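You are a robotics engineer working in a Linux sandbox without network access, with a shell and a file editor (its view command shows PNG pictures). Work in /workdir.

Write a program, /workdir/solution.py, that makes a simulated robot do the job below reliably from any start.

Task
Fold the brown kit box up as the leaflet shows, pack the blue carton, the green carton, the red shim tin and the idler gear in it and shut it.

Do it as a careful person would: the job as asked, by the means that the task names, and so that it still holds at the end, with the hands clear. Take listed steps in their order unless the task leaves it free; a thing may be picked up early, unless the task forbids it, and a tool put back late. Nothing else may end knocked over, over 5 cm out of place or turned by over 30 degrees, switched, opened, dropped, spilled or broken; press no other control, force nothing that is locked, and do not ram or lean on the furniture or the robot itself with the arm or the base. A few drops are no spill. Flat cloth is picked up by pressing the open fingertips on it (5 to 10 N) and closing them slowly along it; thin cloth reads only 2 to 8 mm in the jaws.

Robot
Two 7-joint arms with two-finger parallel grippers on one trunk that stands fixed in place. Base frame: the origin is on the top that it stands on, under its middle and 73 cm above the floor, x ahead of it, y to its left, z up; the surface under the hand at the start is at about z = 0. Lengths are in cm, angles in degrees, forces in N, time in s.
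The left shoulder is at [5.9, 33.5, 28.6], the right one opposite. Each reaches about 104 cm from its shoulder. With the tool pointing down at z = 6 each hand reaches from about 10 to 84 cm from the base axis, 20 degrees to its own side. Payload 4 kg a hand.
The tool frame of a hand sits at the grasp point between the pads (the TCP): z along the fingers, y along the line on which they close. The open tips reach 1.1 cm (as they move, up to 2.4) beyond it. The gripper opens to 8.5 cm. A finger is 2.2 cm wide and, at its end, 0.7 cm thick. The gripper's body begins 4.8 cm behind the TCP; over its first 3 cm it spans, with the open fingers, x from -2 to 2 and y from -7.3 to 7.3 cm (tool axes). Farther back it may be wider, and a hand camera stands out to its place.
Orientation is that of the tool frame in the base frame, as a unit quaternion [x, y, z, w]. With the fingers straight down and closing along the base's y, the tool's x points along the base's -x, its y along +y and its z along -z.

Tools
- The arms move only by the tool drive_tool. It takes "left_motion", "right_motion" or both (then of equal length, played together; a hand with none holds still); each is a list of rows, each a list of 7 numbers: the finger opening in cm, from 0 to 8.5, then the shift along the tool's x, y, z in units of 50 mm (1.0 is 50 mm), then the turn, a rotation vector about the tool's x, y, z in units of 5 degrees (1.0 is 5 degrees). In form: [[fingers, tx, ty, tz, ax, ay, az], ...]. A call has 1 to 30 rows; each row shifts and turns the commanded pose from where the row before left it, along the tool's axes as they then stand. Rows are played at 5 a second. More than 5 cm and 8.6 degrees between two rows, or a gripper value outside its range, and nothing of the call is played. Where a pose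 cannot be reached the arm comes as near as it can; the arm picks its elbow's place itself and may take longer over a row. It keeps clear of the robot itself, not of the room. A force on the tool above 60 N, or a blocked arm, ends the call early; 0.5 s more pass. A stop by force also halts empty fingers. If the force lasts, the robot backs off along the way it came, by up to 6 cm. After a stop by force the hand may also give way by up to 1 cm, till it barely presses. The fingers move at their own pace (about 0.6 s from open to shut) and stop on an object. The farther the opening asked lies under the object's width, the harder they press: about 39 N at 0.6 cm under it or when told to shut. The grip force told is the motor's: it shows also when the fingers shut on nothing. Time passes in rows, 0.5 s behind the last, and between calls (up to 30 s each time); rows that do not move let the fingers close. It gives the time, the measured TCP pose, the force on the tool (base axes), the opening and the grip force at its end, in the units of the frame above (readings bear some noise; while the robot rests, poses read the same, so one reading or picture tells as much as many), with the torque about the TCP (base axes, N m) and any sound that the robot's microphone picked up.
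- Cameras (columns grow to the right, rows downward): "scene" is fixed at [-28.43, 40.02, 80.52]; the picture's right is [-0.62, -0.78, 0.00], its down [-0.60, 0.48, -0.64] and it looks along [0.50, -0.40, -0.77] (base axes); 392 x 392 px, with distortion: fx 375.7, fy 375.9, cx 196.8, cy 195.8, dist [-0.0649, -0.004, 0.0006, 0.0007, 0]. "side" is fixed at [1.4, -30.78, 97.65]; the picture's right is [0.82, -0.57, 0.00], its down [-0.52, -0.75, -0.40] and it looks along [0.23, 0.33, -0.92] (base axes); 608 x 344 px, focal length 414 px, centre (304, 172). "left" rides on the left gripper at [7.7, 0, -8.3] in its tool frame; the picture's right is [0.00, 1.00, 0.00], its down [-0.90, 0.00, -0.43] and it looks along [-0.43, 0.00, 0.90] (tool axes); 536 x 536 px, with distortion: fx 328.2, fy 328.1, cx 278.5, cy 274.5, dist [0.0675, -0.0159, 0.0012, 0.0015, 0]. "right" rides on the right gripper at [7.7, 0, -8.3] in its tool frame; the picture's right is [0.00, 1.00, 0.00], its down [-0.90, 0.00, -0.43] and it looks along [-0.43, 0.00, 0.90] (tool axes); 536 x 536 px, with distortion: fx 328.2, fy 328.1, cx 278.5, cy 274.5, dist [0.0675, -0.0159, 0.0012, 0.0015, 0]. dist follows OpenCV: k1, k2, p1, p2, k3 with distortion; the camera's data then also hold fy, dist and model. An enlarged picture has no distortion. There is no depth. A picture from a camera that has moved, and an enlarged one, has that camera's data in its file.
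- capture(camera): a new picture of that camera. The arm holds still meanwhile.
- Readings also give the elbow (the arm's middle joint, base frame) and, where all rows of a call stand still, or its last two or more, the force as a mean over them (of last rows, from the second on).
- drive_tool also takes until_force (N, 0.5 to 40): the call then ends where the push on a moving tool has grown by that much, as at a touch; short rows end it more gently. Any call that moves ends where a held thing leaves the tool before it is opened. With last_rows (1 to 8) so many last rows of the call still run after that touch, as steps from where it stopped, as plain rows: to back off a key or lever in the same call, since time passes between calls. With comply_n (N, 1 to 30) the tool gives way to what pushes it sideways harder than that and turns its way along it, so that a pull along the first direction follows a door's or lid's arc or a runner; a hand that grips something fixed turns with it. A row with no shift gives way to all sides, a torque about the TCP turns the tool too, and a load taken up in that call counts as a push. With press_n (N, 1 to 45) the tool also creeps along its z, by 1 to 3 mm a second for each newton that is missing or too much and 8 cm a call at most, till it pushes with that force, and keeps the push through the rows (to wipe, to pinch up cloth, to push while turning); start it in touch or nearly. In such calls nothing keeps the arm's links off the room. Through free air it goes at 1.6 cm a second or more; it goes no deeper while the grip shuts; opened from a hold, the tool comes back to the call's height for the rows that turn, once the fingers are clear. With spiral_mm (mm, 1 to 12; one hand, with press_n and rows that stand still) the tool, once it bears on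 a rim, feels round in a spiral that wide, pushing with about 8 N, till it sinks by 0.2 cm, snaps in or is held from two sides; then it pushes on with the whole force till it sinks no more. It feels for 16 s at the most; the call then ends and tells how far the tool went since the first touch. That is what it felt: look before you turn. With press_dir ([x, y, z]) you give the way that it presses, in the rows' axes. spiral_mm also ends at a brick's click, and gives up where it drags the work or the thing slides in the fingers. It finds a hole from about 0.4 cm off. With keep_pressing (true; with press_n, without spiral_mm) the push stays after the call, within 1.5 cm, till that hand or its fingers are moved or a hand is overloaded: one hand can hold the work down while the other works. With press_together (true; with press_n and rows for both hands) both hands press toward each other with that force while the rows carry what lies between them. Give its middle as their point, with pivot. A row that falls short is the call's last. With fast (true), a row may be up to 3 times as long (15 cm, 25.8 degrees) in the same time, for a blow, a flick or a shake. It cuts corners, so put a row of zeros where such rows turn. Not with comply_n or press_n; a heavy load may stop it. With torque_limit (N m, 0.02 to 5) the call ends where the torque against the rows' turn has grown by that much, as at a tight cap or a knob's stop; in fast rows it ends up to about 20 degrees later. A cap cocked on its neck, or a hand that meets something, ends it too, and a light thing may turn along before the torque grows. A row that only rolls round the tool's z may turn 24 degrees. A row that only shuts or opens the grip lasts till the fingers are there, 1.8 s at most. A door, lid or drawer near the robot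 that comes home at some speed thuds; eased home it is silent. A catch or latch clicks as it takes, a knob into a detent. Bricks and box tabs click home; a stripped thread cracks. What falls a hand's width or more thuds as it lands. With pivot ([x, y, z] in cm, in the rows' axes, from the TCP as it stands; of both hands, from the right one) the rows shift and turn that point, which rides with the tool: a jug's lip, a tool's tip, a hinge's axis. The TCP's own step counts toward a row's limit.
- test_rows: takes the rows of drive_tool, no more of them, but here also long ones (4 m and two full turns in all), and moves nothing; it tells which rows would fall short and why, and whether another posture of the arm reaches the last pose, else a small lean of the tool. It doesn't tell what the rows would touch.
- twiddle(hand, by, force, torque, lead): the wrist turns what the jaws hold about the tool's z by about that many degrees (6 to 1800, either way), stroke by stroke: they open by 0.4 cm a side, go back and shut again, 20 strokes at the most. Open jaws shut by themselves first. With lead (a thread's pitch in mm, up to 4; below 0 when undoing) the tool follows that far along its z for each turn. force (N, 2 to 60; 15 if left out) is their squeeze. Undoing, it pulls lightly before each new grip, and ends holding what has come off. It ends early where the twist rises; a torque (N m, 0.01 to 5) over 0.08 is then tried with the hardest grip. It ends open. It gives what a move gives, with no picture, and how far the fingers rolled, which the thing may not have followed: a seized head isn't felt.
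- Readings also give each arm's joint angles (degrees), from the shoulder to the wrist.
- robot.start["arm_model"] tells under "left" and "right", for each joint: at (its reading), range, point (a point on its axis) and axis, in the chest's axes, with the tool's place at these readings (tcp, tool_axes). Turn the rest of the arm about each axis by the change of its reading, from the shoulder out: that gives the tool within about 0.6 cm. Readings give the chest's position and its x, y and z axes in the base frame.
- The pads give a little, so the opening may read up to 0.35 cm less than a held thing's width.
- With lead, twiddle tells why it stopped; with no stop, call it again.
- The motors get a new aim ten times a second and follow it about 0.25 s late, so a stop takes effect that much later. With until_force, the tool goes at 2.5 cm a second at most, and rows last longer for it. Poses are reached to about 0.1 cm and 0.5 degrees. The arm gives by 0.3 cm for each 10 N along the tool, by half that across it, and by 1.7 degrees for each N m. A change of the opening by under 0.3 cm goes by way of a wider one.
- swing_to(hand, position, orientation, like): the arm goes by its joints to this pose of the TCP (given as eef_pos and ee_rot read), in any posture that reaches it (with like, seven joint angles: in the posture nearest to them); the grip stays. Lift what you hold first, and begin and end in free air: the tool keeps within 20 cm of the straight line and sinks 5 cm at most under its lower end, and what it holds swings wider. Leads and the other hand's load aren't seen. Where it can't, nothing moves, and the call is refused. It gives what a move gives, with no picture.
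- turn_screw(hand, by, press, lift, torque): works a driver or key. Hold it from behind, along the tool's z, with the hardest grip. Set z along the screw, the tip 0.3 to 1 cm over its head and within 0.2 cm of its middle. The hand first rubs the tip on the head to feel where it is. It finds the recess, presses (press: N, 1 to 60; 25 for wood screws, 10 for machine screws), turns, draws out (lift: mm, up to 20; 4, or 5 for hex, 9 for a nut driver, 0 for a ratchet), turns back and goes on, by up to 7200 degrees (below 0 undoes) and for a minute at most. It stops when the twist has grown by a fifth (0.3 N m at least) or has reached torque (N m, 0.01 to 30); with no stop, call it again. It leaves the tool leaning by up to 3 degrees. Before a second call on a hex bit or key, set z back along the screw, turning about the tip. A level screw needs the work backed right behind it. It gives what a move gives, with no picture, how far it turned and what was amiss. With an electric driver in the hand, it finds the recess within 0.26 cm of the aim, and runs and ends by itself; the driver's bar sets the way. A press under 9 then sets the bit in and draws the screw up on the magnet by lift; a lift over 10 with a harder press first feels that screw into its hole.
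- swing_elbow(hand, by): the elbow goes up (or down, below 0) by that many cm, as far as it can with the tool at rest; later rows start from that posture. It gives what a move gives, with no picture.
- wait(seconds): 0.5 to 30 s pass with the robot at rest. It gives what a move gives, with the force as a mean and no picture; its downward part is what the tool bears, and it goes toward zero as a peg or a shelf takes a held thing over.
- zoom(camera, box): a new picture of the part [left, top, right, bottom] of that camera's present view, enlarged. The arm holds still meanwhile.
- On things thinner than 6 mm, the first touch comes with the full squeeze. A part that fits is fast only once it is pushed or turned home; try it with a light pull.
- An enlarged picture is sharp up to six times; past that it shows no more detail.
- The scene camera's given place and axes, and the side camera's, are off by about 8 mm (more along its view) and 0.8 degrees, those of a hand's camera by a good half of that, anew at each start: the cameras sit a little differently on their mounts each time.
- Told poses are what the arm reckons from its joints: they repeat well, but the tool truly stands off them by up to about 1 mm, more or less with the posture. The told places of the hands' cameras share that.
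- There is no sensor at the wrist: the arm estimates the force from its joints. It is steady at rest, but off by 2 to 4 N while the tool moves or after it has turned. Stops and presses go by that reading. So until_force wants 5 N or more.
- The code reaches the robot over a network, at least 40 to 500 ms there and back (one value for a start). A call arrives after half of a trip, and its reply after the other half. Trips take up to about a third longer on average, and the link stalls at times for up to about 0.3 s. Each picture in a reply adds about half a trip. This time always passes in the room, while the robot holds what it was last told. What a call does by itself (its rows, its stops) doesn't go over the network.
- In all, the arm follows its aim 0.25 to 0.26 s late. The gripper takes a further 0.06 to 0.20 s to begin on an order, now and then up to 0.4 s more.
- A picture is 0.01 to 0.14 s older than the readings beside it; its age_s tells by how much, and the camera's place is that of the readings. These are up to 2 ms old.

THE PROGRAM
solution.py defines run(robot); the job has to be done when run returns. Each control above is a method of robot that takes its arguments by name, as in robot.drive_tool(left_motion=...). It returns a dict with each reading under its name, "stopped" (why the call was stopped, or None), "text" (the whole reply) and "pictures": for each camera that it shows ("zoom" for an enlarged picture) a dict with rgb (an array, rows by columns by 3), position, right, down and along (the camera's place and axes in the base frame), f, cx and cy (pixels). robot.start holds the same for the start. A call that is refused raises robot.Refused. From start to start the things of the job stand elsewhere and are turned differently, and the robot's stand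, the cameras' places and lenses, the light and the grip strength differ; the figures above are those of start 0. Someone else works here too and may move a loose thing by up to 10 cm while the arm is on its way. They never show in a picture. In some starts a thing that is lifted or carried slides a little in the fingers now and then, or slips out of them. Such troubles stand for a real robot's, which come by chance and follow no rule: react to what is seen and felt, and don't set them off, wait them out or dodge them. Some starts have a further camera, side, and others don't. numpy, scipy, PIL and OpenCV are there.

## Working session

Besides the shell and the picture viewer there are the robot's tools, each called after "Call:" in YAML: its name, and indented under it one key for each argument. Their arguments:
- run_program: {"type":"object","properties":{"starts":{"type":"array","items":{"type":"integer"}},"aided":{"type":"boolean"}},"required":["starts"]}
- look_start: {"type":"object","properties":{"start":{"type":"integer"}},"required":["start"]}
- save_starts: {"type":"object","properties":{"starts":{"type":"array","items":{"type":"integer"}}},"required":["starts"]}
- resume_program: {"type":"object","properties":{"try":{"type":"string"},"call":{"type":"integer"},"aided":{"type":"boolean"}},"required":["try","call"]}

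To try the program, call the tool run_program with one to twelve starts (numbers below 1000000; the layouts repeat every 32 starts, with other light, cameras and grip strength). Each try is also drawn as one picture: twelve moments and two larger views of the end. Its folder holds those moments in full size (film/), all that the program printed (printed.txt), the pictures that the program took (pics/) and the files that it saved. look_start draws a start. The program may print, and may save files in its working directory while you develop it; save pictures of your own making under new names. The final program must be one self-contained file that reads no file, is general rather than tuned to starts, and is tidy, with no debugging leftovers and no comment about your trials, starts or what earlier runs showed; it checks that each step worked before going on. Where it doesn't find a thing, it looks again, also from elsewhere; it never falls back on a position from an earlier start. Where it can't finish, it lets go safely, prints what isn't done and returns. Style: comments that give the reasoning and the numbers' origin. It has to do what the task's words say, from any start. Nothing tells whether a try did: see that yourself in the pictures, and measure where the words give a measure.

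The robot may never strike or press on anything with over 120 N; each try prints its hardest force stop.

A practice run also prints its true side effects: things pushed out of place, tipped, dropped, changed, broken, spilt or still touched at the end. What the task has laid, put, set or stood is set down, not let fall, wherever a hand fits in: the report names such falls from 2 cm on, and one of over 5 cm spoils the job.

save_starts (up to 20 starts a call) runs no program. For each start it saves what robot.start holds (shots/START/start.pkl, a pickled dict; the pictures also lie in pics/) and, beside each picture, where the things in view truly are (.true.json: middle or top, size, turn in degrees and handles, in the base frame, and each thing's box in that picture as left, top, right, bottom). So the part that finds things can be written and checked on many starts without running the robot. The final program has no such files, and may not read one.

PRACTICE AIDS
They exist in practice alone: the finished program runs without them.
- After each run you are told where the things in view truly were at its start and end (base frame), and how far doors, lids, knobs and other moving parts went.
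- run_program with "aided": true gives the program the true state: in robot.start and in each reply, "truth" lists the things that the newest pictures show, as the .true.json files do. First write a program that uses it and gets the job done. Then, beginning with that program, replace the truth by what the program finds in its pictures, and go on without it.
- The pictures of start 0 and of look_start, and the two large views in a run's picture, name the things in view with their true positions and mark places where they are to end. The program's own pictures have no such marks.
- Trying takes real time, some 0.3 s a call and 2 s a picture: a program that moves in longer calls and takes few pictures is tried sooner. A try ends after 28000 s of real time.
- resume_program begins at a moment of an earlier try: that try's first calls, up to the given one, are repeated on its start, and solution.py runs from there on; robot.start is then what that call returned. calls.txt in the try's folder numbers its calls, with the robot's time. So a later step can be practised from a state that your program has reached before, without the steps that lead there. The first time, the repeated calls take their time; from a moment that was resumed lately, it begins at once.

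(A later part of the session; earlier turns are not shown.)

Call:
run_program:
  starts: [34,45,46,47,48,50,51,52,53,114]
  aided: true

```text
start 34: the program ran to its end; ended at 848 s after 474 calls; force stops 0; side effects: kit seal was dropped, not set down; green carton was let fall 5 cm into its place; picture: runs/083_start34/film.png
truly, at the start (base frame, cm): brown kit box middle [22.3, 0.8, 0.2], turned 56.0 degrees; blue carton middle [3.8, -17.4, 1.0], turned -28.0 degrees; brown kit box inside top [22.2, 0.9, 0.3], turned 56.0 degrees; green carton middle [30.6, -24.2, 0.9], turned -129.0 degrees; red shim tin middle [26.6, 31.8, 0.9], turned 59.0 degrees; idler gear middle [32.9, 23.0, 0.9], turned 106.0 degrees; brown kit box inner wall middle [33.9, -7.1, 0.2], turned to 0.0 degrees (shut 90.0, open 0.0); brown kit box wall top middle [31.9, -5.7, 0.2], turned to -0.0 degrees (shut 90.0, open 0.0); brown kit box front wall middle [29.8, -4.3, 0.2], turned to -0.0 degrees (shut 90.0, open 0.0); brown kit box right front ear middle [36.4, 4.9, 0.2], turned to -0.0 degrees (shut 90.0, open 0.0); brown kit box left front ear middle [23.6, -13.8, 0.2], turned to -0.0 degrees (shut 90.0, open 0.0); brown kit box right side middle [28.7, 10.1, 0.2], turned to 0.0 degrees (shut 90.0, open 0.0); brown kit box left side middle [16.0, -8.6, 0.2], turned to 0.0 degrees (shut 90.0, open 0.0); brown kit box right back ear middle [21.2, 15.2, 0.2], turned to 0.0 degrees (shut 90.0, open 0.0); brown kit box back wall middle [14.8, 5.9, 0.2], turned to -0.0 degrees (shut 90.0, open 0.0); brown kit box right lid wing middle [13.3, 19.4, 0.2], turned to 0.0 degrees (shut 90.0, open 0.0)
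truly, at the end (base frame, cm): brown kit box middle [28.9, 1.2, 0.2], turned 92.0 degrees; blue carton middle [25.8, -2.2, 1.3], turned 1.0 degrees; brown kit box inside top [28.8, 1.2, 0.3], turned 92.0 degrees; green carton middle [31.1, -5.4, 1.2], turned -179.0 degrees; red shim tin middle [25.6, 5.0, 1.2], turned 171.0 degrees; idler gear middle [32.9, 23.0, 0.9], turned 106.0 degrees; brown kit box right front ear middle [35.4, 7.8, 2.3], turned to 89.5 degrees (shut 90.0, open 0.0); brown kit box left front ear middle [35.7, -5.0, 2.2], turned to 89.6 degrees (shut 90.0, open 0.0); brown kit box left side middle [29.2, -7.9, 2.3], turned to 91.6 degrees (shut 90.0, open 0.0); brown kit box right side middle [28.7, 10.4, 2.3], turned to 89.3 degrees (shut 90.0, open 0.0); brown kit box wall top middle [35.5, 1.4, 4.5], turned to 90.3 degrees (shut 90.0, open 0.0); brown kit box front wall middle [35.9, 1.4, 2.3], turned to 89.3 degrees (shut 90.0, open 0.0); brown kit box inner wall middle [35.2, 1.4, 2.3], turned to 88.8 degrees (shut 90.0, open 0.0); brown kit box left back ear middle [22.5, -5.6, 2.2], turned to 87.4 degrees (shut 90.0, open 0.0); brown kit box right back ear middle [22.2, 7.8, 2.3], turned to 89.9 degrees (shut 90.0, open 0.0); brown kit box left lid wing middle [14.5, -7.8, 8.1], turned to 94.4 degrees (shut 90.0, open 0.0)
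truly, parts that move: brown kit box inner wall turns from 90 (shut) to 0 (open) degrees: 0 at the start, 0 to 110.1 on the way, 88.8 at the end; brown kit box wall top turns from 90 (shut) to 0 (open) degrees: -0 at the start, -0 to 97.7 on the way, 90.3 at the end; brown kit box front wall turns from 90 (shut) to 0 (open) degrees: -0 at the start, -0 to 90.7 on the way, 89.3 at the end; brown kit box right front ear turns from 90 (shut) to 0 (open) degrees: -0 at the start, -68.3 to 160.6 on the way, 89.5 at the end; brown kit box left front ear turns from 90 (shut) to 0 (open) degrees: -0 at the start, -69.4 to 159.8 on the way, 89.6 at the end; brown kit box right side turns from 90 (shut) to 0 (open) degrees: 0 at the start, 0 to 157.5 on the way, 89.3 at the end; brown kit box left side turns from 90 (shut) to 0 (open) degrees: 0 at the start, 0 to 158 on the way, 91.6 at the end; brown kit box right back ear turns from 90 (shut) to 0 (open) degrees: 0 at the start, -68.3 to 166.2 on the way, 89.9 at the end

start 45: the program ran to its end; ended at 869 s after 520 calls; force stops 0; side effects: kit gear was dropped, not set down; idler gear was let fall 6 cm into its place; picture: runs/083_start45/film.png
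truly, at the start (base frame, cm): brown kit box middle [24.2, 5.0, 0.2], turned 109.0 degrees; blue carton middle [28.7, -22.1, 1.0], turned -47.0 degrees; brown kit box inside top [24.0, 5.0, 0.3], turned 109.0 degrees; green carton middle [11.2, -19.0, 0.9], turned 162.0 degrees; red shim tin middle [31.6, 29.0, 0.9], turned -112.0 degrees; idler gear middle [23.5, 24.6, 0.9], turned 50.0 degrees; brown kit box left front ear middle [36.6, -2.7, 0.2], turned to -0.0 degrees (shut 90.0, open 0.0); brown kit box left side middle [27.8, -5.7, 0.2], turned to 0.0 degrees (shut 90.0, open 0.0); brown kit box inner wall middle [37.5, 9.5, 0.2], turned to 0.0 degrees (shut 90.0, open 0.0); brown kit box right front ear middle [29.4, 18.7, 0.2], turned to -0.0 degrees (shut 90.0, open 0.0); brown kit box wall top middle [35.2, 8.7, 0.2], turned to -0.0 degrees (shut 90.0, open 0.0); brown kit box front wall middle [32.8, 7.9, 0.2], turned to -0.0 degrees (shut 90.0, open 0.0); brown kit box left back ear middle [19.2, -8.5, 0.2], turned to 0.0 degrees (shut 90.0, open 0.0); brown kit box right side middle [20.6, 15.8, 0.2], turned to 0.0 degrees (shut 90.0, open 0.0); brown kit box back wall middle [15.6, 2.1, 0.2], turned to -0.0 degrees (shut 90.0, open 0.0)
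truly, at the end (base frame, cm): brown kit box middle [31.1, -1.1, 0.2], turned 110.0 degrees; blue carton middle [34.7, -3.6, 1.3], turned 111.0 degrees; brown kit box inside top [31.0, -1.2, 0.3], turned 110.0 degrees; green carton middle [28.7, -5.6, 1.2], turned -156.0 degrees; red shim tin middle [32.4, 3.1, 1.2], turned -17.0 degrees; idler gear middle [26.9, 1.4, 1.2], turned 111.0 degrees; brown kit box left lid wing middle [33.7, -9.4, 2.8], turned to 93.3 degrees (shut 90.0, open 0.0); brown kit box right front ear middle [35.1, 7.2, 2.3], turned to 89.5 degrees (shut 90.0, open 0.0); brown kit box left side middle [34.3, -9.8, 2.3], turned to 89.2 degrees (shut 90.0, open 0.0); brown kit box wall top middle [37.3, 1.1, 4.5], turned to 87.1 degrees (shut 90.0, open 0.0); brown kit box left front ear middle [39.5, -4.9, 2.3], turned to 89.5 degrees (shut 90.0, open 0.0); brown kit box front wall middle [37.7, 1.2, 2.3], turned to 89.3 degrees (shut 90.0, open 0.0); brown kit box lid flap middle [36.6, 0.8, 2.6], turned to 85.9 degrees (shut 90.0, open 0.0); brown kit box inner wall middle [37.0, 1.0, 2.4], turned to 91.9 degrees (shut 90.0, open 0.0); brown kit box right lid wing middle [27.8, 6.8, 2.8], turned to 93.9 degrees (shut 90.0, open 0.0); brown kit box right side middle [28.0, 7.5, 2.3], turned to 89.5 degrees (shut 90.0, open 0.0)
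truly, parts that move: brown kit box left front ear turns from 90 (shut) to 0 (open) degrees: -0 at the start, -68.1 to 160.8 on the way, 89.5 at the end; brown kit box left side turns from 90 (shut) to 0 (open) degrees: 0 at the start, 0 to 157.6 on the way, 89.2 at the end; brown kit box inner wall turns from 90 (shut) to 0 (open) degrees: 0 at the start, 0 to 107.9 on the way, 91.9 at the end; brown kit box right front ear turns from 90 (shut) to 0 (open) degrees: -0 at the start, -70.1 to 160.7 on the way, 89.5 at the end; brown kit box wall top turns from 90 (shut) to 0 (open) degrees: -0 at the start, -0 to 94.4 on the way, 87.1 at the end; brown kit box front wall turns from 90 (shut) to 0 (open) degrees: -0 at the start, -0 to 90.7 on the way, 89.3 at the end; brown kit box left back ear turns from 90 (shut) to 0 (open) degrees: 0 at the start, -68.1 to 161.3 on the way, 89.3 at the end; brown kit box right side turns from 90 (shut) to 0 (open) degrees: 0 at the start, 0 to 158.2 on the way, 89.5 at the end

start 46: the program ran to its end; ended at 1081 s after 527 calls; force stops 0; side effects: red shim tin was let fall 4 cm into its place; idler gear was let fall 5 cm into its place; picture: runs/083_start46/film.png
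truly, at the start (base frame, cm): brown kit box middle [20.9, 4.0, 0.2], turned 92.0 degrees; blue carton middle [26.3, -18.2, 1.0], turned 170.0 degrees; brown kit box inside top [20.8, 4.0, 0.3], turned 92.0 degrees; green carton middle [18.5, -27.6, 0.9], turned -107.0 degrees; red shim tin middle [35.7, 21.9, 0.9], turned 135.0 degrees; idler gear middle [27.1, 23.0, 0.9], turned 162.0 degrees; brown kit box right front ear middle [29.7, 15.7, 0.2], turned to -0.0 degrees (shut 90.0, open 0.0); brown kit box inner wall middle [34.9, 4.6, 0.2], turned to 0.0 degrees (shut 90.0, open 0.0); brown kit box wall top middle [32.5, 4.5, 0.2], turned to -0.0 degrees (shut 90.0, open 0.0); brown kit box front wall middle [30.0, 4.4, 0.2], turned to -0.0 degrees (shut 90.0, open 0.0); brown kit box left front ear middle [30.7, -6.9, 0.2], turned to -0.0 degrees (shut 90.0, open 0.0); brown kit box right side middle [20.5, 15.3, 0.2], turned to 0.0 degrees (shut 90.0, open 0.0); brown kit box left side middle [21.4, -7.3, 0.2], turned to 0.0 degrees (shut 90.0, open 0.0)
truly, at the end (base frame, cm): brown kit box middle [30.9, -1.2, 0.2], turned 110.0 degrees; blue carton middle [34.4, -4.1, 1.3], turned -70.0 degrees; brown kit box inside top [30.7, -1.3, 0.3], turned 110.0 degrees; green carton middle [28.9, -5.9, 1.2], turned -70.0 degrees; red shim tin middle [31.7, 2.9, 1.2], turned -179.0 degrees; idler gear middle [26.6, 0.8, 1.2], turned -96.0 degrees; brown kit box left lid wing middle [33.4, -9.4, 2.7], turned to 96.2 degrees (shut 90.0, open 0.0); brown kit box right front ear middle [34.9, 7.1, 2.3], turned to 89.5 degrees (shut 90.0, open 0.0); brown kit box left side middle [34.0, -9.8, 2.3], turned to 89.5 degrees (shut 90.0, open 0.0); brown kit box wall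 top middle [37.1, 1.0, 4.5], turned to 85.5 degrees (shut 90.0, open 0.0); brown kit box left front ear middle [39.3, -5.0, 2.3], turned to 89.5 degrees (shut 90.0, open 0.0); brown kit box front wall middle [37.4, 1.2, 2.3], turned to 89.3 degrees (shut 90.0, open 0.0); brown kit box right lid wing middle [27.5, 6.7, 2.7], turned to 95.5 degrees (shut 90.0, open 0.0); brown kit box inner wall middle [36.7, 0.9, 2.4], turned to 93.5 degrees (shut 90.0, open 0.0); brown kit box lid flap middle [36.3, 0.8, 2.5], turned to 85.7 degrees (shut 90.0, open 0.0); brown kit box right side middle [27.8, 7.4, 2.3], turned to 89.3 degrees (shut 90.0, open 0.0)
truly, parts that move: brown kit box right front ear turns from 90 (shut) to 0 (open) degrees: -0 at the start, -68.7 to 160.4 on the way, 89.5 at the end; brown kit box inner wall turns from 90 (shut) to 0 (open) degrees: 0 at the start, 0 to 108.8 on the way, 93.5 at the end; brown kit box wall top turns from 90 (shut) to 0 (open) degrees: -0 at the start, -0 to 97.1 on the way, 85.5 at the end; brown kit box front wall turns from 90 (shut) to 0 (open) degrees: -0 at the start, -0 to 90.6 on the way, 89.3 at the end; brown kit box left front ear turns from 90 (shut) to 0 (open) degrees: -0 at the start, -69.9 to 161.9 on the way, 89.5 at the end; brown kit box right side turns from 90 (shut) to 0 (open) degrees: 0 at the start, 0 to 157.7 on the way, 89.3 at the end; brown kit box left side turns from 90 (shut) to 0 (open) degrees: 0 at the start, 0 to 158.1 on the way, 89.5 at the end; brown kit box right back ear turns from 90 (shut) to 0 (open) degrees: 0 at the start, -68.6 to 157.2 on the way, 89.4 at the end

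start 47: the program ran to its end; ended at 1045 s after 525 calls; force stops 0; side effects: none; picture: runs/083_start47/film.png
truly, at the start (base frame, cm): brown kit box middle [21.8, 3.6, 0.2], turned 98.0 degrees; blue carton middle [0.0, -18.7, 1.0], turned -8.0 degrees; brown kit box inside top [21.7, 3.6, 0.3], turned 98.0 degrees; green carton middle [18.8, -15.9, 0.9], turned -5.0 degrees; red shim tin middle [27.6, 26.1, 0.9], turned -165.0 degrees; idler gear middle [15.2, 35.5, 0.9], turned -25.0 degrees; brown kit box inner wall middle [35.7, 5.6, 0.2], turned to 0.0 degrees (shut 90.0, open 0.0); brown kit box left front ear middle [32.6, -6.3, 0.2], turned to -0.0 degrees (shut 90.0, open 0.0); brown kit box wall top middle [33.3, 5.2, 0.2], turned to -0.0 degrees (shut 90.0, open 0.0); brown kit box front wall middle [30.8, 4.9, 0.2], turned to -0.0 degrees (shut 90.0, open 0.0); brown kit box left side middle [23.4, -7.6, 0.2], turned to 0.0 degrees (shut 90.0, open 0.0); brown kit box right front ear middle [29.4, 16.1, 0.2], turned to -0.0 degrees (shut 90.0, open 0.0); brown kit box right side middle [20.2, 14.8, 0.2], turned to 0.0 degrees (shut 90.0, open 0.0); brown kit box left back ear middle [14.5, -8.9, 0.2], turned to 0.0 degrees (shut 90.0, open 0.0); brown kit box back wall middle [12.9, 2.3, 0.2], turned to -0.0 degrees (shut 90.0, open 0.0)
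truly, at the end (base frame, cm): brown kit box middle [30.1, -2.1, 0.2], turned 85.0 degrees; blue carton middle [27.1, 1.9, 1.3], turned -95.0 degrees; brown kit box inside top [29.9, -2.1, 0.3], turned 85.0 degrees; green carton middle [30.0, -21.9, 0.9], turned 0.0 degrees; red shim tin middle [32.5, 7.0, 5.3], turned -161.0 degrees; idler gear middle [26.6, -5.4, 1.2], turned 73.0 degrees; brown kit box left front ear middle [36.2, -9.1, 2.4], turned to 89.5 degrees (shut 90.0, open 0.0); brown kit box right front ear middle [37.2, 3.8, 2.3], turned to 89.5 degrees (shut 90.0, open 0.0); brown kit box right side middle [30.8, 7.0, 2.3], turned to 89.0 degrees (shut 90.0, open 0.0); brown kit box wall top middle [36.7, -2.6, 4.5], turned to 84.6 degrees (shut 90.0, open 0.0); brown kit box left side middle [29.4, -11.3, 2.3], turned to 88.9 degrees (shut 90.0, open 0.0); brown kit box inner wall middle [36.3, -2.6, 2.4], turned to 94.4 degrees (shut 90.0, open 0.0); brown kit box front wall middle [37.0, -2.7, 2.3], turned to 89.3 degrees (shut 90.0, open 0.0); brown kit box right lid wing middle [16.5, 7.5, 8.5], turned to 96.1 degrees (shut 90.0, open 0.0); brown kit box right back ear middle [24.0, 5.1, 2.3], turned to 88.6 degrees (shut 90.0, open 0.0); brown kit box left back ear middle [23.0, -8.3, 2.3], turned to 89.7 degrees (shut 90.0, open 0.0)
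truly, parts that move: brown kit box inner wall turns from 90 (shut) to 0 (open) degrees: 0 at the start, 0 to 108.3 on the way, 94.4 at the end; brown kit box left front ear turns from 90 (shut) to 0 (open) degrees: -0 at the start, -68.9 to 159.8 on the way, 89.5 at the end; brown kit box wall top turns from 90 (shut) to 0 (open) degrees: -0 at the start, -0 to 97.1 on the way, 84.6 at the end; brown kit box front wall turns from 90 (shut) to 0 (open) degrees: -0 at the start, -0 to 90.6 on the way, 89.3 at the end; brown kit box left side turns from 90 (shut) to 0 (open) degrees: 0 at the start, 0 to 157.8 on the way, 88.9 at the end; brown kit box right front ear turns from 90 (shut) to 0 (open) degrees: -0 at the start, -68.1 to 161.6 on the way, 89.5 at the end; brown kit box right side turns from 90 (shut) to 0 (open) degrees: 0 at the start, 0 to 157.6 on the way, 89 at the end; brown kit box left back ear turns from 90 (shut) to 0 (open) degrees: 0 at the start, -68.9 to 164.3 on the way, 89.7 at the end

start 48: the program ran to its end; ended at 1256 s after 711 calls; force stops 0; side effects: kit gear was dropped, not set down; idler gear was let fall 6 cm into its place; picture: runs/083_start48/film.png
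truly, at the start (base frame, cm): brown kit box middle [21.2, -3.4, 0.2], turned 92.0 degrees; blue carton middle [28.7, -37.4, 1.0], turned -131.0 degrees; brown kit box inside top [21.0, -3.4, 0.3], turned 92.0 degrees; green carton middle [0.4, -21.8, 0.9], turned 123.0 degrees; red shim tin middle [3.5, 22.0, 0.9], turned 160.0 degrees; idler gear middle [14.4, 16.0, 0.9], turned 162.0 degrees; brown kit box inner wall middle [35.2, -3.0, 0.2], turned to -0.0 degrees (shut 90.0, open 0.0); brown kit box right front ear middle [30.2, 8.2, 0.2], turned to -0.0 degrees (shut 90.0, open 0.0); brown kit box wall top middle [32.8, -3.1, 0.2], turned to -0.0 degrees (shut 90.0, open 0.0); brown kit box front wall middle [30.3, -3.1, 0.2], turned to -0.0 degrees (shut 90.0, open 0.0); brown kit box right side middle [20.9, 7.9, 0.2], turned to 0.0 degrees (shut 90.0, open 0.0); brown kit box left front ear middle [30.8, -14.4, 0.2], turned to -0.0 degrees (shut 90.0, open 0.0); brown kit box left side middle [21.5, -14.7, 0.2], turned to 0.0 degrees (shut 90.0, open 0.0); brown kit box right back ear middle [11.9, 7.6, 0.2], turned to 0.0 degrees (shut 90.0, open 0.0); brown kit box back wall middle [12.1, -3.6, 0.2], turned to -0.0 degrees (shut 90.0, open 0.0)
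truly, at the end (base frame, cm): brown kit box middle [33.0, -0.8, 0.2], turned 89.0 degrees; blue carton middle [26.4, 22.9, 1.0], turned -177.0 degrees; brown kit box inside top [32.8, -0.8, 0.3], turned 89.0 degrees; green carton middle [29.6, 2.3, 1.2], turned 172.0 degrees; red shim tin middle [28.3, -3.9, 1.2], turned 146.0 degrees; idler gear middle [36.9, 1.3, 1.2], turned 38.0 degrees; brown kit box left front ear middle [39.5, -7.4, 2.3], turned to 89.5 degrees (shut 90.0, open 0.0); brown kit box right front ear middle [39.7, 5.4, 2.2], turned to 89.6 degrees (shut 90.0, open 0.0); brown kit box right side middle [33.1, 8.2, 2.3], turned to 91.8 degrees (shut 90.0, open 0.0); brown kit box left side middle [32.9, -10.0, 2.3], turned to 89.0 degrees (shut 90.0, open 0.0); brown kit box wall top middle [39.6, -0.9, 4.5], turned to 87.1 degrees (shut 90.0, open 0.0); brown kit box inner wall middle [39.2, -0.9, 2.4], turned to 91.9 degrees (shut 90.0, open 0.0); brown kit box front wall middle [39.9, -0.9, 2.3], turned to 89.3 degrees (shut 90.0, open 0.0); brown kit box right back ear middle [26.4, 5.9, 2.2], turned to 87.6 degrees (shut 90.0, open 0.0); brown kit box left back ear middle [26.1, -7.5, 2.3], turned to 83.9 degrees (shut 90.0, open 0.0); brown kit box right lid wing middle [18.2, 7.9, 7.9], turned to 95.8 degrees (shut 90.0, open 0.0)
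truly, parts that move: brown kit box inner wall turns from 90 (shut) to 0 (open) degrees: -0 at the start, -0 to 108.7 on the way, 91.9 at the end; brown kit box right front ear turns from 90 (shut) to 0 (open) degrees: -0 at the start, -69.4 to 159.6 on the way, 89.6 at the end; brown kit box wall top turns from 90 (shut) to 0 (open) degrees: -0 at the start, -0 to 97.7 on the way, 87.1 at the end; brown kit box front wall turns from 90 (shut) to 0 (open) degrees: -0 at the start, -0 to 90.7 on the way, 89.3 at the end; brown kit box right side turns from 90 (shut) to 0 (open) degrees: 0 at the start, 0 to 157.9 on the way, 91.8 at the end; brown kit box left front ear turns from 90 (shut) to 0 (open) degrees: -0 at the start, -68.3 to 161.7 on the way, 89.5 at the end; brown kit box left side turns from 90 (shut) to 0 (open) degrees: 0 at the start, 0 to 157.6 on the way, 89 at the end; brown kit box right back ear turns from 90 (shut) to 0 (open) degrees: 0 at the start, -69.3 to 160.8 on the way, 87.6 at the end

start 50: the program ran to its end; ended at 1078 s after 521 calls; force stops 0; side effects: none; picture: runs/083_start50/film.png
truly, at the start (base frame, cm): brown kit box middle [18.1, 2.9, 0.2], turned 103.0 degrees; blue carton middle [26.0, -28.5, 1.0], turned -41.0 degrees; brown kit box inside top [18.0, 2.9, 0.3], turned 103.0 degrees; green carton middle [18.4, -20.0, 0.9], turned -146.0 degrees; red shim tin middle [19.7, 28.6, 0.9], turned 144.0 degrees; idler gear middle [34.7, 26.6, 0.9], turned 112.0 degrees; brown kit box left front ear middle [29.7, -6.0, 0.2], turned to -0.0 degrees (shut 90.0, open 0.0); brown kit box right front ear middle [24.7, 16.0, 0.2], turned to -0.0 degrees (shut 90.0, open 0.0); brown kit box inner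 wall middle [31.8, 6.0, 0.2], turned to 0.0 degrees (shut 90.0, open 0.0); brown kit box wall top middle [29.4, 5.5, 0.2], turned to -0.0 degrees (shut 90.0, open 0.0); brown kit box left side middle [20.7, -8.1, 0.2], turned to 0.0 degrees (shut 90.0, open 0.0); brown kit box front wall middle [27.0, 4.9, 0.2], turned to -0.0 degrees (shut 90.0, open 0.0); brown kit box right side middle [15.6, 13.9, 0.2], turned to 0.0 degrees (shut 90.0, open 0.0); brown kit box left back ear middle [11.9, -10.1, 0.2], turned to 0.0 degrees (shut 90.0, open 0.0)
truly, at the end (base frame, cm): brown kit box middle [30.7, -1.2, 0.2], turned 109.0 degrees; blue carton middle [34.3, -4.0, 1.3], turned -162.0 degrees; brown kit box inside top [30.6, -1.2, 0.3], turned 109.0 degrees; green carton middle [26.5, 1.2, 1.2], turned -161.0 degrees; red shim tin middle [28.7, -6.0, 1.2], turned -125.0 degrees; idler gear middle [31.8, 3.1, 1.2], turned -144.0 degrees; brown kit box right front ear middle [34.9, 7.1, 2.3], turned to 89.5 degrees (shut 90.0, open 0.0); brown kit box left lid wing middle [33.0, -9.4, 2.8], turned to 95.7 degrees (shut 90.0, open 0.0); brown kit box left side middle [33.7, -9.9, 2.3], turned to 89.2 degrees (shut 90.0, open 0.0); brown kit box wall top middle [37.0, 0.9, 4.5], turned to 84.3 degrees (shut 90.0, open 0.0); brown kit box left front ear middle [39.0, -5.2, 2.3], turned to 89.5 degrees (shut 90.0, open 0.0); brown kit box right lid wing middle [27.5, 6.8, 2.8], turned to 94.8 degrees (shut 90.0, open 0.0); brown kit box lid flap middle [36.2, 0.7, 2.6], turned to 86.1 degrees (shut 90.0, open 0.0); brown kit box right side middle [27.8, 7.5, 2.3], turned to 89.2 degrees (shut 90.0, open 0.0); brown kit box front wall middle [37.3, 1.0, 2.3], turned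 to 89.3 degrees (shut 90.0, open 0.0); brown kit box inner wall middle [36.6, 0.8, 2.4], turned to 94.7 degrees (shut 90.0, open 0.0)
truly, parts that move: brown kit box left front ear turns from 90 (shut) to 0 (open) degrees: -0 at the start, -67.8 to 160.9 on the way, 89.5 at the end; brown kit box right front ear turns from 90 (shut) to 0 (open) degrees: -0 at the start, -69.2 to 160.8 on the way, 89.5 at the end; brown kit box inner wall turns from 90 (shut) to 0 (open) degrees: 0 at the start, 0 to 108.5 on the way, 94.7 at the end; brown kit box wall top turns from 90 (shut) to 0 (open) degrees: -0 at the start, -0 to 97.2 on the way, 84.3 at the end; brown kit box left side turns from 90 (shut) to 0 (open) degrees: 0 at the start, 0 to 157.6 on the way, 89.2 at the end; brown kit box front wall turns from 90 (shut) to 0 (open) degrees: -0 at the start, -0 to 90.6 on the way, 89.3 at the end; brown kit box right side turns from 90 (shut) to 0 (open) degrees: 0 at the start, 0 to 157.9 on the way, 89.2 at the end; brown kit box left back ear turns from 90 (shut) to 0 (open) degrees: 0 at the start, -67.7 to 164.9 on the way, 89.3 at the end

start 51: the program ran to its end; ended at 711 s after 425 calls; force stops 0; side effects: red shim tin was let fall 2 cm into its place; picture: runs/083_start51/film.png
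truly, at the start (base frame, cm): brown kit box middle [20.6, -1.6, 0.2], turned 58.0 degrees; blue carton middle [34.4, -22.8, 1.0], turned -80.0 degrees; brown kit box inside top [20.4, -1.5, 0.3], turned 58.0 degrees; green carton middle [9.2, -23.5, 0.9], turned -107.0 degrees; red shim tin middle [22.4, 35.3, 0.9], turned 36.0 degrees; idler gear middle [21.1, 22.9, 0.9], turned -113.0 degrees; brown kit box inner wall middle [32.5, -9.0, 0.2], turned to 0.0 degrees (shut 90.0, open 0.0); brown kit box wall top middle [30.4, -7.7, 0.2], turned to -0.0 degrees (shut 90.0, open 0.0); brown kit box front wall middle [28.3, -6.4, 0.2], turned to -0.0 degrees (shut 90.0, open 0.0); brown kit box left front ear middle [22.5, -16.1, 0.2], turned to -0.0 degrees (shut 90.0, open 0.0); brown kit box right front ear middle [34.4, 3.1, 0.2], turned to -0.0 degrees (shut 90.0, open 0.0); brown kit box right side middle [26.5, 8.0, 0.2], turned to 0.0 degrees (shut 90.0, open 0.0); brown kit box right back ear middle [18.9, 12.8, 0.2], turned to 0.0 degrees (shut 90.0, open 0.0); brown kit box left side middle [14.6, -11.2, 0.2], turned to 0.0 degrees (shut 90.0, open 0.0)
truly, at the end (base frame, cm): brown kit box middle [30.5, -0.2, 0.2], turned 90.0 degrees; blue carton middle [34.4, -22.9, 1.0], turned -80.0 degrees; brown kit box inside top [30.3, -0.2, 0.3], turned 90.0 degrees; green carton middle [27.3, -3.7, 1.2], turned -179.0 degrees; red shim tin middle [28.8, 9.1, 5.3], turned 34.0 degrees; idler gear middle [21.1, 22.9, 0.9], turned -113.0 degrees; brown kit box left front ear middle [37.1, -6.7, 2.3], turned to 89.5 degrees (shut 90.0, open 0.0); brown kit box right front ear middle [37.0, 6.3, 2.3], turned to 89.5 degrees (shut 90.0, open 0.0); brown kit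 box left side middle [30.5, -9.4, 2.3], turned to 89.0 degrees (shut 90.0, open 0.0); brown kit box right side middle [30.4, 9.0, 2.3], turned to 89.0 degrees (shut 90.0, open 0.0); brown kit box wall top middle [37.1, -0.2, 4.5], turned to 85.9 degrees (shut 90.0, open 0.0); brown kit box inner wall middle [36.7, -0.2, 2.4], turned to 93.2 degrees (shut 90.0, open 0.0); brown kit box front wall middle [37.4, -0.2, 2.3], turned to 89.3 degrees (shut 90.0, open 0.0); brown kit box right back ear middle [23.9, 6.5, 2.3], turned to 90.8 degrees (shut 90.0, open 0.0); brown kit box left back ear middle [23.8, -7.0, 2.3], turned to 86.4 degrees (shut 90.0, open 0.0); brown kit box left lid wing middle [16.1, -8.9, 8.3], turned to 95.4 degrees (shut 90.0, open 0.0)
truly, parts that move: brown kit box inner wall turns from 90 (shut) to 0 (open) degrees: 0 at the start, 0 to 110.4 on the way, 93.2 at the end; brown kit box wall top turns from 90 (shut) to 0 (open) degrees: -0 at the start, -0 to 96.6 on the way, 85.9 at the end; brown kit box front wall turns from 90 (shut) to 0 (open) degrees: -0 at the start, -0.1 to 90.7 on the way, 89.3 at the end; brown kit box left front ear turns from 90 (shut) to 0 (open) degrees: -0 at the start, -71.9 to 159.2 on the way, 89.5 at the end; brown kit box right front ear turns from 90 (shut) to 0 (open) degrees: -0 at the start, -61.7 to 162.2 on the way, 89.5 at the end; brown kit box right side turns from 90 (shut) to 0 (open) degrees: 0 at the start, -0.1 to 155.7 on the way, 89 at the end; brown kit box right back ear turns from 90 (shut) to 0 (open) degrees: 0 at the start, -61.7 to 167.2 on the way, 90.8 at the end; brown kit box left side turns from 90 (shut) to 0 (open) degrees: 0 at the start, 0 to 158.7 on the way, 89 at the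 end

start 52: the program ran to its end; ended at 897 s after 502 calls; force stops 0; side effects: kit gear was dropped, not set down; blue carton was let fall 4 cm into its place; idler gear was let fall 6 cm into its place; picture: runs/083_start52/film.png
truly, at the start (base frame, cm): brown kit box middle [21.6, 5.4, 0.2], turned 118.0 degrees; blue carton middle [6.3, -17.8, 1.0], turned 63.0 degrees; brown kit box inside top [21.4, 5.4, 0.3], turned 118.0 degrees; green carton middle [18.0, -27.7, 0.9], turned -80.0 degrees; red shim tin middle [21.4, 23.1, 0.9], turned 88.0 degrees; idler gear middle [36.5, 32.3, 0.9], turned -84.0 degrees; brown kit box left front ear middle [35.1, -0.2, 0.2], turned to -0.0 degrees (shut 90.0, open 0.0); brown kit box left side middle [26.9, -4.5, 0.2], turned to 0.0 degrees (shut 90.0, open 0.0); brown kit box inner wall middle [33.9, 12.0, 0.2], turned to 0.0 degrees (shut 90.0, open 0.0); brown kit box right front ear middle [24.5, 19.8, 0.2], turned to -0.0 degrees (shut 90.0, open 0.0); brown kit box wall top middle [31.8, 10.9, 0.2], turned to -0.0 degrees (shut 90.0, open 0.0); brown kit box front wall middle [29.6, 9.7, 0.2], turned to -0.0 degrees (shut 90.0, open 0.0); brown kit box left back ear middle [18.9, -8.8, 0.2], turned to 0.0 degrees (shut 90.0, open 0.0); brown kit box right side middle [16.3, 15.4, 0.2], turned to 0.0 degrees (shut 90.0, open 0.0)
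truly, at the end (base frame, cm): brown kit box middle [31.1, -1.3, 0.2], turned 110.0 degrees; blue carton middle [34.6, -3.8, 1.3], turned 20.0 degrees; brown kit box inside top [31.0, -1.3, 0.3], turned 110.0 degrees; green carton middle [29.2, -6.0, 1.2], turned 20.0 degrees; red shim tin middle [26.6, 1.2, 1.2], turned -39.0 degrees; idler gear middle [32.3, 3.1, 1.2], turned -121.0 degrees; brown kit box left lid wing middle [33.7, -9.5, 2.7], turned to 93.3 degrees (shut 90.0, open 0.0); brown kit box right front ear middle [35.0, 7.1, 2.3], turned to 89.5 degrees (shut 90.0, open 0.0); brown kit box left side middle [34.3, -9.8, 2.3], turned to 89.6 degrees (shut 90.0, open 0.0); brown kit box wall top middle [37.3, 1.0, 4.5], turned to 84.2 degrees (shut 90.0, open 0.0); brown kit box left front ear middle [39.5, -5.0, 2.3], turned to 89.5 degrees (shut 90.0, open 0.0); brown kit box front wall middle [37.6, 1.2, 2.3], turned to 89.3 degrees (shut 90.0, open 0.0); brown kit box inner wall middle [36.9, 0.9, 2.4], turned to 94.8 degrees (shut 90.0, open 0.0); brown kit box lid flap middle [36.5, 0.8, 2.5], turned to 85.5 degrees (shut 90.0, open 0.0); brown kit box right lid wing middle [27.7, 6.6, 2.7], turned to 94.9 degrees (shut 90.0, open 0.0); brown kit box right side middle [27.9, 7.3, 2.3], turned to 89.3 degrees (shut 90.0, open 0.0)
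truly, parts that move: brown kit box left front ear turns from 90 (shut) to 0 (open) degrees: -0 at the start, -69.1 to 160.2 on the way, 89.5 at the end; brown kit box left side turns from 90 (shut) to 0 (open) degrees: 0 at the start, -0.1 to 157.9 on the way, 89.6 at the end; brown kit box inner wall turns from 90 (shut) to 0 (open) degrees: 0 at the start, 0 to 112 on the way, 94.8 at the end; brown kit box right front ear turns from 90 (shut) to 0 (open) degrees: -0 at the start, -69 to 161.6 on the way, 89.5 at the end; brown kit box wall top turns from 90 (shut) to 0 (open) degrees: -0 at the start, -0 to 97.6 on the way, 84.2 at the end; brown kit box front wall turns from 90 (shut) to 0 (open) degrees: -0 at the start, -0.1 to 90.7 on the way, 89.3 at the end; brown kit box left back ear turns from 90 (shut) to 0 (open) degrees: 0 at the start, -69 to 163.8 on the way, 89.3 at the end; brown kit box right side turns from 90 (shut) to 0 (open) degrees: 0 at the start, 0 to 157.8 on the way, 89.3 at the end

start 53: the program ran to its end; ended at 1038 s after 533 calls; force stops 1, the hardest at 60 N; side effects: idler gear was let fall 4 cm into its place; picture: runs/083_start53/film.png
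truly, at the start (base frame, cm): brown kit box middle [18.8, -0.8, 0.2], turned 73.0 degrees; blue carton middle [31.5, -21.3, 1.0], turned -91.0 degrees; brown kit box inside top [18.6, -0.7, 0.3], turned 73.0 degrees; green carton middle [26.8, -28.9, 0.9], turned -34.0 degrees; red shim tin middle [29.7, 21.4, 0.9], turned -155.0 degrees; idler gear middle [22.7, 30.9, 0.9], turned 160.0 degrees; brown kit box right front ear middle [31.0, 7.2, 0.2], turned to -0.0 degrees (shut 90.0, open 0.0); brown kit box inner wall middle [32.2, -4.9, 0.2], turned to 0.0 degrees (shut 90.0, open 0.0); brown kit box left front ear middle [24.3, -14.3, 0.2], turned to -0.0 degrees (shut 90.0, open 0.0); brown kit box wall top middle [29.8, -4.2, 0.2], turned to -0.0 degrees (shut 90.0, open 0.0); brown kit box right side middle [22.2, 10.0, 0.2], turned to 0.0 degrees (shut 90.0, open 0.0); brown kit box front wall middle [27.5, -3.5, 0.2], turned to -0.0 degrees (shut 90.0, open 0.0); brown kit box left side middle [15.4, -11.6, 0.2], turned to 0.0 degrees (shut 90.0, open 0.0); brown kit box right back ear middle [13.5, 12.7, 0.2], turned to 0.0 degrees (shut 90.0, open 0.0)
truly, at the end (base frame, cm): brown kit box middle [27.3, 3.0, 0.2], turned 59.0 degrees; blue carton middle [31.5, -21.3, 1.0], turned -91.0 degrees; brown kit box inside top [27.1, 3.0, 0.3], turned 59.0 degrees; green carton middle [26.4, 4.8, 1.2], turned -110.0 degrees; red shim tin middle [32.7, 7.0, 2.6], turned 154.0 degrees; idler gear middle [25.3, -3.5, 1.2], turned 169.0 degrees; brown kit box wall top middle [32.9, -0.5, 4.5], turned to 90.2 degrees (shut 90.0, open 0.0); brown kit box right lid wing middle [19.1, 17.9, 8.0], turned to 96.2 degrees (shut 90.0, open 0.0); brown kit box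 right side middle [32.0, 10.8, 2.3], turned to 89.1 degrees (shut 90.0, open 0.0); brown kit box left front ear middle [29.6, -6.0, 2.3], turned to 89.5 degrees (shut 90.0, open 0.0); brown kit box front wall middle [33.2, -0.6, 2.3], turned to 89.3 degrees (shut 90.0, open 0.0); brown kit box right back ear middle [25.1, 12.1, 2.3], turned to 88.8 degrees (shut 90.0, open 0.0); brown kit box inner wall middle [32.6, -0.3, 2.3], turned to 88.8 degrees (shut 90.0, open 0.0); brown kit box right front ear middle [36.3, 5.1, 2.3], turned to 89.5 degrees (shut 90.0, open 0.0); brown kit box left side middle [22.5, -4.9, 2.3], turned to 90.0 degrees (shut 90.0, open 0.0); brown kit box lid middle [14.0, 11.0, 6.6], turned to 0.7 degrees (shut 90.0, open 0.0)
truly, parts that move: brown kit box right front ear turns from 90 (shut) to 0 (open) degrees: -0 at the start, -69.1 to 160.6 on the way, 89.5 at the end; brown kit box inner wall turns from 90 (shut) to 0 (open) degrees: 0 at the start, 0 to 109.6 on the way, 88.8 at the end; brown kit box left front ear turns from 90 (shut) to 0 (open) degrees: -0 at the start, -68.1 to 160.7 on the way, 89.5 at the end; brown kit box wall top turns from 90 (shut) to 0 (open) degrees: -0 at the start, -0 to 97.8 on the way, 90.2 at the end; brown kit box right side turns from 90 (shut) to 0 (open) degrees: 0 at the start, 0 to 157.9 on the way, 89.1 at the end; brown kit box front wall turns from 90 (shut) to 0 (open) degrees: -0 at the start, -0 to 90.7 on the way, 89.3 at the end; brown kit box left side turns from 90 (shut) to 0 (open) degrees: 0 at the start, 0 to 157.6 on the way, 90 at the end; brown kit box right back ear turns from 90 (shut) to 0 (open) degrees: 0 at the start, -69 to 164.2 on the way, 88.8 at the end

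start 114: the program ran to its end; ended at 925 s after 494 calls; force stops 0; side effects: kit bearing was dropped, not set down; kit gear was dropped, not set down; blue carton was let fall 6 cm into its place; idler gear was let fall 6 cm into its place; picture: runs/083_start114/film.png
truly, at the start (base frame, cm): brown kit box middle [18.1, 2.9, 0.2], turned 103.0 degrees; blue carton middle [26.0, -28.5, 1.0], turned -41.0 degrees; brown kit box inside top [18.0, 2.9, 0.3], turned 103.0 degrees; green carton middle [18.4, -20.0, 0.9], turned -146.0 degrees; red shim tin middle [19.7, 28.6, 0.9], turned 144.0 degrees; idler gear middle [34.7, 26.7, 0.9], turned 112.0 degrees; brown kit box left front ear middle [29.7, -6.0, 0.2], turned to -0.0 degrees (shut 90.0, open 0.0); brown kit box left side middle [20.7, -8.1, 0.2], turned to 0.0 degrees (shut 90.0, open 0.0); brown kit box inner wall middle [31.8, 6.0, 0.2], turned to 0.0 degrees (shut 90.0, open 0.0); brown kit box wall top middle [29.4, 5.5, 0.2], turned to -0.0 degrees (shut 90.0, open 0.0); brown kit box front wall middle [27.0, 4.9, 0.2], turned to -0.0 degrees (shut 90.0, open 0.0); brown kit box right front ear middle [24.7, 16.0, 0.2], turned to -0.0 degrees (shut 90.0, open 0.0); brown kit box left back ear middle [11.9, -10.1, 0.2], turned to 0.0 degrees (shut 90.0, open 0.0)
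truly, at the end (base frame, cm): brown kit box middle [31.1, -1.3, 0.2], turned 109.0 degrees; blue carton middle [34.6, -3.9, 1.3], turned 19.0 degrees; brown kit box inside top [30.9, -1.3, 0.3], turned 109.0 degrees; green carton middle [26.8, 1.1, 1.2], turned -163.0 degrees; red shim tin middle [28.9, -5.8, 1.2], turned -101.0 degrees; idler gear middle [32.4, 3.1, 1.2], turned 88.0 degrees; brown kit box left lid wing middle [33.5, -9.5, 2.7], turned to 93.7 degrees (shut 90.0, open 0.0); brown kit box right front ear middle [35.2, 7.0, 2.3], turned to 89.5 degrees (shut 90.0, open 0.0); brown kit box left side middle [34.1, -9.9, 2.3], turned to 90.6 degrees (shut 90.0, open 0.0); brown kit box wall top middle [37.3, 0.9, 4.5], turned to 85.6 degrees (shut 90.0, open 0.0); brown kit box left front ear middle [39.5, -5.1, 2.3], turned to 89.6 degrees (shut 90.0, open 0.0); brown kit box front wall middle [37.7, 1.0, 2.3], turned to 89.3 degrees (shut 90.0, open 0.0); brown kit box right lid wing middle [27.8, 6.7, 2.7], turned to 95.3 degrees (shut 90.0, open 0.0); brown kit box inner wall middle [37.0, 0.8, 2.4], turned to 93.4 degrees (shut 90.0, open 0.0); brown kit box right side middle [28.1, 7.4, 2.3], turned to 89.3 degrees (shut 90.0, open 0.0); brown kit box lid flap middle [36.6, 0.7, 2.5], turned to 85.5 degrees (shut 90.0, open 0.0)
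truly, parts that move: brown kit box left front ear turns from 90 (shut) to 0 (open) degrees: -0 at the start, -69.9 to 160.1 on the way, 89.6 at the end; brown kit box left side turns from 90 (shut) to 0 (open) degrees: 0 at the start, 0 to 158.1 on the way, 90.6 at the end; brown kit box inner wall turns from 90 (shut) to 0 (open) degrees: 0 at the start, 0 to 107.8 on the way, 93.4 at the end; brown kit box wall top turns from 90 (shut) to 0 (open) degrees: -0 at the start, -0 to 97 on the way, 85.6 at the end; brown kit box front wall turns from 90 (shut) to 0 (open) degrees: -0 at the start, -0 to 90.7 on the way, 89.3 at the end; brown kit box right front ear turns from 90 (shut) to 0 (open) degrees: -0 at the start, -69.1 to 159.5 on the way, 89.5 at the end; brown kit box left back ear turns from 90 (shut) to 0 (open) degrees: 0 at the start, -69.9 to 162.2 on the way, 89.4 at the end; brown kit box right side turns from 90 (shut) to 0 (open) degrees: 0 at the start, 0 to 157.9 on the way, 89.3 at the end
```

```bash
cd /workdir; cat > lge <<'E'
#!/bin/bash
for s in $2; do ./lgd $1 $s 130 90 | grep -v "LOWQ" | grep -E "^==|^T |\? err|STOP|NOTE|Stopped|Error|folded" | sed 's/ \[[a-z]\[[-0-9.,]*\]\]//g; s/[a-z] e[0-9.]*\(\[[-0-9.,]*\]\)\? //g; s/^T [a-z ]*: //; s/the [a-z ]* \(has\|is\) //; s/tr <//; s/ ? err/ e/; s/tilt\([0-9]\)/t\1/; s/ [a-z+-]*=[-0-9]*//g' | tr '\n' ';' | cut -c1-${3:-1100}; done
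E
chmod +x lge; ./lge 083 "34 47 48 51 53" 1300; ./lge 083 "45 46 50 52 114" 700
```

```text
== 34;DROP wall;b[-1.2,-15.3,1] t180 e0.2>;DROP wall;r[-1.3,13.3,0.9] t0 e0.2>;DROP wall;g[2.1,-6.9,1.2] t0 e0.4>;not round;tip,g[2.1,-6.9,1.2] t0 e0.1>;not round;tip,g[2.2,-6.8,1.2] t0 e0.2> [r[-3.4,3.9;not round;tip,g[2.1,-6.8,1.2] t0 e0.1> [33.9,0.8,-1] ;not round;tip,g[2.1,-6.8,1.2] t0 e0.1> [r[-3.2,3.9;carry <g[2.2,-6.8,1.2] t0 e0.1> [30.6,-0.2,0];not round;tip,g[2.1,-6.8,1.2] t0 e0.1> [30.6,-0.2,0];not round;tip,g[2.3,-6.8,1.2] t0 e0.2> [28.8,1.3,1];not round;tip,g[2.2,-6.8,1.2] t0 e0.1> [28.9,1.3,1] ;not round;tip,g[2.1,-6.8,1.2] t0 e0.1> [28.9,1.2,2] ;Stopped: could not pack the green carton. Not done: packing the parts, shutting the lid.;end <g[2.1,-6.8,1.2] t0 e0.1> [28.9,1.2,2] ;
== 47;DROP wall;i[-0.6,15.4,0.9] t180 e0.4>;DROP wall;b[-0.7,-6.9,3.4] t52 e3.1>;moved;b[-0.7,-6.9,3.4] t52 e0.4>;tip,lay_flat,b[-3.7,-28.7,1] t0 e0.1>;DROP wall;r[1.7,9.3,5.3] t1 e2.3>;moved;r[1.8,9.3,5.3] t1 e1.0>;moved;r[1.8,9.3,5.3] t1 e1.8>;moved;r[1.8,9.3,5.3] t1 e1.0>;moved;r[1.8,9.3,5.3] t1 e1.9>;moved;r[1.8,9.3,5.3] t1 e2.6>;not where it should be;tr r MISS <r[1.8,9.3,5.3] t1 e2.2>;moved;r[1.8,9.3,5.3] t1 e1.0>;moved;r[1.8,9.3,5.3] t1 e1.8>;not where it should be;tr r MISS <r[1.7,9.3,5.3] t1 e2.3>;Stopped: could not pack the red shim tin. Not done: packing the parts, shutting the lid.;end <r[1.7,9.3,5.3] t1 e2.3>;
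== 48;DROP wall;r[-0.6,2.4,1.2] t180 e0.4>;moved;DROP wall;g[0.2,-12.4,0.9] t0 e0.1>;DROP wall;i[2.5,5.7,1.2] t0 e0.4>;not round;tip,i[2.5,5.6,1.2] t0 e0.2>;not round;tip,i[2.5,5.7,1.2] t0 e0.2>;not round;tip,i[2.4,5.6,1.2] t0 e0.2>;not round;tip,i[2.5,5.6,1.2] t0 e0.2> [31.1,0.3,2];not round;tip,i[2.4,5.7,1.2] t0 e0.1> [31.2,0.3,1];not round;tip,i[2.5,5.6,1.2] t0 e0.3> [33.1,-0.8,-1;DROP wall;b[0.9,-6.6,4.1] t32 e1.7> [33.1,-0.8,-1] ;moved;b[0.9,-6.6,4.1] t32 e0.8> [33.1,-0.8,-1] ;tip,lay_flat,b[-5.8,22.8,1] t0 e0.2>;   STOP 698 stopped in row 8 (left hand): the held thing left the tool;the blue carton slipped out;b[-6.9,23.7,1] t0 e0.3> [33,-0.8,-1] ;Stopped: could not pack the blue carton. Not done: packing the parts, shutting the lid.;end <b[-6.9,23.7,1] t0 e0.3> [33,-0.8,-1] ;
== 51;DROP tilt;g[6,-17,0.9] t180 e0.2>;moved;DROP wall;r[-1.7,9.1,5.3] t1 e2.4>;moved;r[-1.7,9.1,5.3] t1 e1.1>;moved;r[-1.7,9.1,5.3] t1 e1.9>;moved;r[-1.7,9.1,5.3] t1 e2.5>;moved;r[-1.7,9.1,5.3] t1 e2.3>;moved;r[-1.7,9.1,5.3] t1 e1.1>;moved;r[-1.7,9.1,5.3] t1 e1.9>;moved;r[-1.7,9.1,5.3] t1 e1.1>;moved;r[-1.7,9.1,5.3] t1 e1.9>;moved;r[-1.7,9.1,5.3] t1 e1.1>;Stopped: could not pack the red shim tin. Not done: packing the parts, shutting the lid.;end <r[-1.7,9.1,5.3] t1 e1.1>;
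== 53;DROP tilt;i[-1.7,-1.2,1.2] t180 e0.8>;DROP wall;g[0.8,-7.5,2.5] t90 e1.4>;moved;g[0.7,-7.5,2.5] t90 e1.3>;tip,lay_flat,g[-12.1,28.1,0.9] t0 e0.1>;DROP wall;r[2.4,7.4,2.7] t87 e0.5>;not round;tip,r[1.5,7.8,2.7] t89 e1.1> [31.7,-0.6,-1] ;   STOP 391 stopped in row 3 (left hand): the held thing left the tool;not squarely in the fingers;tip,r[3.6,8,2.6] t88 e2.0>;moved;r[3.6,8,2.6] t88 e0.1>;not round;tip,r[3.8,8,2.6] t87 e0.2>;not round;tip,r[3.9,7.9,2.6] t87 e0.2>;not round;tip,r[3.9,7.9,2.6] t87 e0.4> [30.7,-0.6,-7];   STOP 481 stopped in row 2 (left hand): the force on the tool passed its limit at 60 N (the readings;stopped in row 2 (left hand): the force on the tool passed its limit at 60 N (the readings are from after the stop;tip,r[3.9,8,2.6] t88 e0.3>;not round;tip,r[3.8,7.8,2.6] t87 e0.6>;not round;tip,r[2.7,6.3,2.6] t87 e1.9> ;Stopped: could not pack the red shim tin. Not done: packing the parts, shutting the lid.;end <r[2.7,6.3,2.6] t87 e1.9> [27.3,3,-31] ;
== 45;DROP wall;g[-1,-6.5,3] t57 e0.7>;   NOTE 192 right hand out of reach, approached as far as the arm can: row 4 (row 4: joint 4 at its end (1 is at the shoulder); sh;a pose is out of reach;tip,lay_flat,g[-6.1,-33.9,0.9] t0 e0.1>;DROP wall;i[-2.7,4.3,1.2] t0 e0.9>;DROP wall;b[1.6,-2.7,1.3] t180 e0.5> [30.4,0,0];DROP wall;r[2.2,10.7,2.4] t87 e0.7>;   STOP 407 stopped in row 3 (right hand): the held thing left the tool;not squarely in the fingers;tip,r[-0,11.8,2.3] t87 e0.8> [31.1,-2.4,-8] ;tip,lay_flat,r[-10.6,25.7,0.9] t0 e0.2> [31.1,-2.4,-8] ;The box is folded, packed and shut.;
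== 46;DROP tilt;g[0.8,-15.4,0.9] t0 e0.2>;DROP wall;i[-1.6,5.9,2.3] t90 e0.5>;tip,lay_flat,i[-7.5,-29.4,0.9] t180 e0.2>;DROP wall;b[3.4,-11.2,2.5] t90 e0.0>;tip,lay_flat,b[-8.4,-22.1,1] t0 e0.1>;DROP wall;r[2.6,4.7,1.2] t0 e0.4>;The box is folded, packed and shut.;
== 50;DROP wall;r[-0.7,5.7,1.2] t0 e0.1>;DROP tilt;g[1.6,-17.9,7.3] t85 e3.8>;DROP wall;b[4.4,-15.6,1] t180 e0.1>;moved;DROP wall;i[2.4,8.1,2.3] t90 e1.1>;moved;i[2.4,8,2.3] t90 e0.7>;tip,lay_flat,i[-6.3,-22,0.9] t0 e0.9> [i[;The box is folded, packed and shut.;
== 52;DROP wall;g[-0.2,-11.2,2.6] t90 e0.3>;tip,lay_flat,g[-17.1,-21.9,0.9] t0 e0.1>;DROP wall;r[-1.5,3.5,1.2] t180 e0.3>;DROP wall;b[2.1,-2.2,1.3] t180 e0.5>;DROP wall;i[2.7,5.7,1.2] t0 e0.6>;The box is folded, packed and shut.;
== 114;DROP wall;r[-0.6,3.3,1.2] t180 e0.4>;DROP wall;g[-2,-12.9,2.6] t90 e0.1>;tip,lay_flat,g[-0.3,21.9,0.9] t0 e0.1>;DROP wall;b[2.2,-5.1,1.3] t0 e0.4>;not round;tip,b[2.2,-5,1.3] t0 e0.0>;DROP wall;i[2.3,5.8,1.2] t0 e0.6>;The box is folded, packed and shut.;
```

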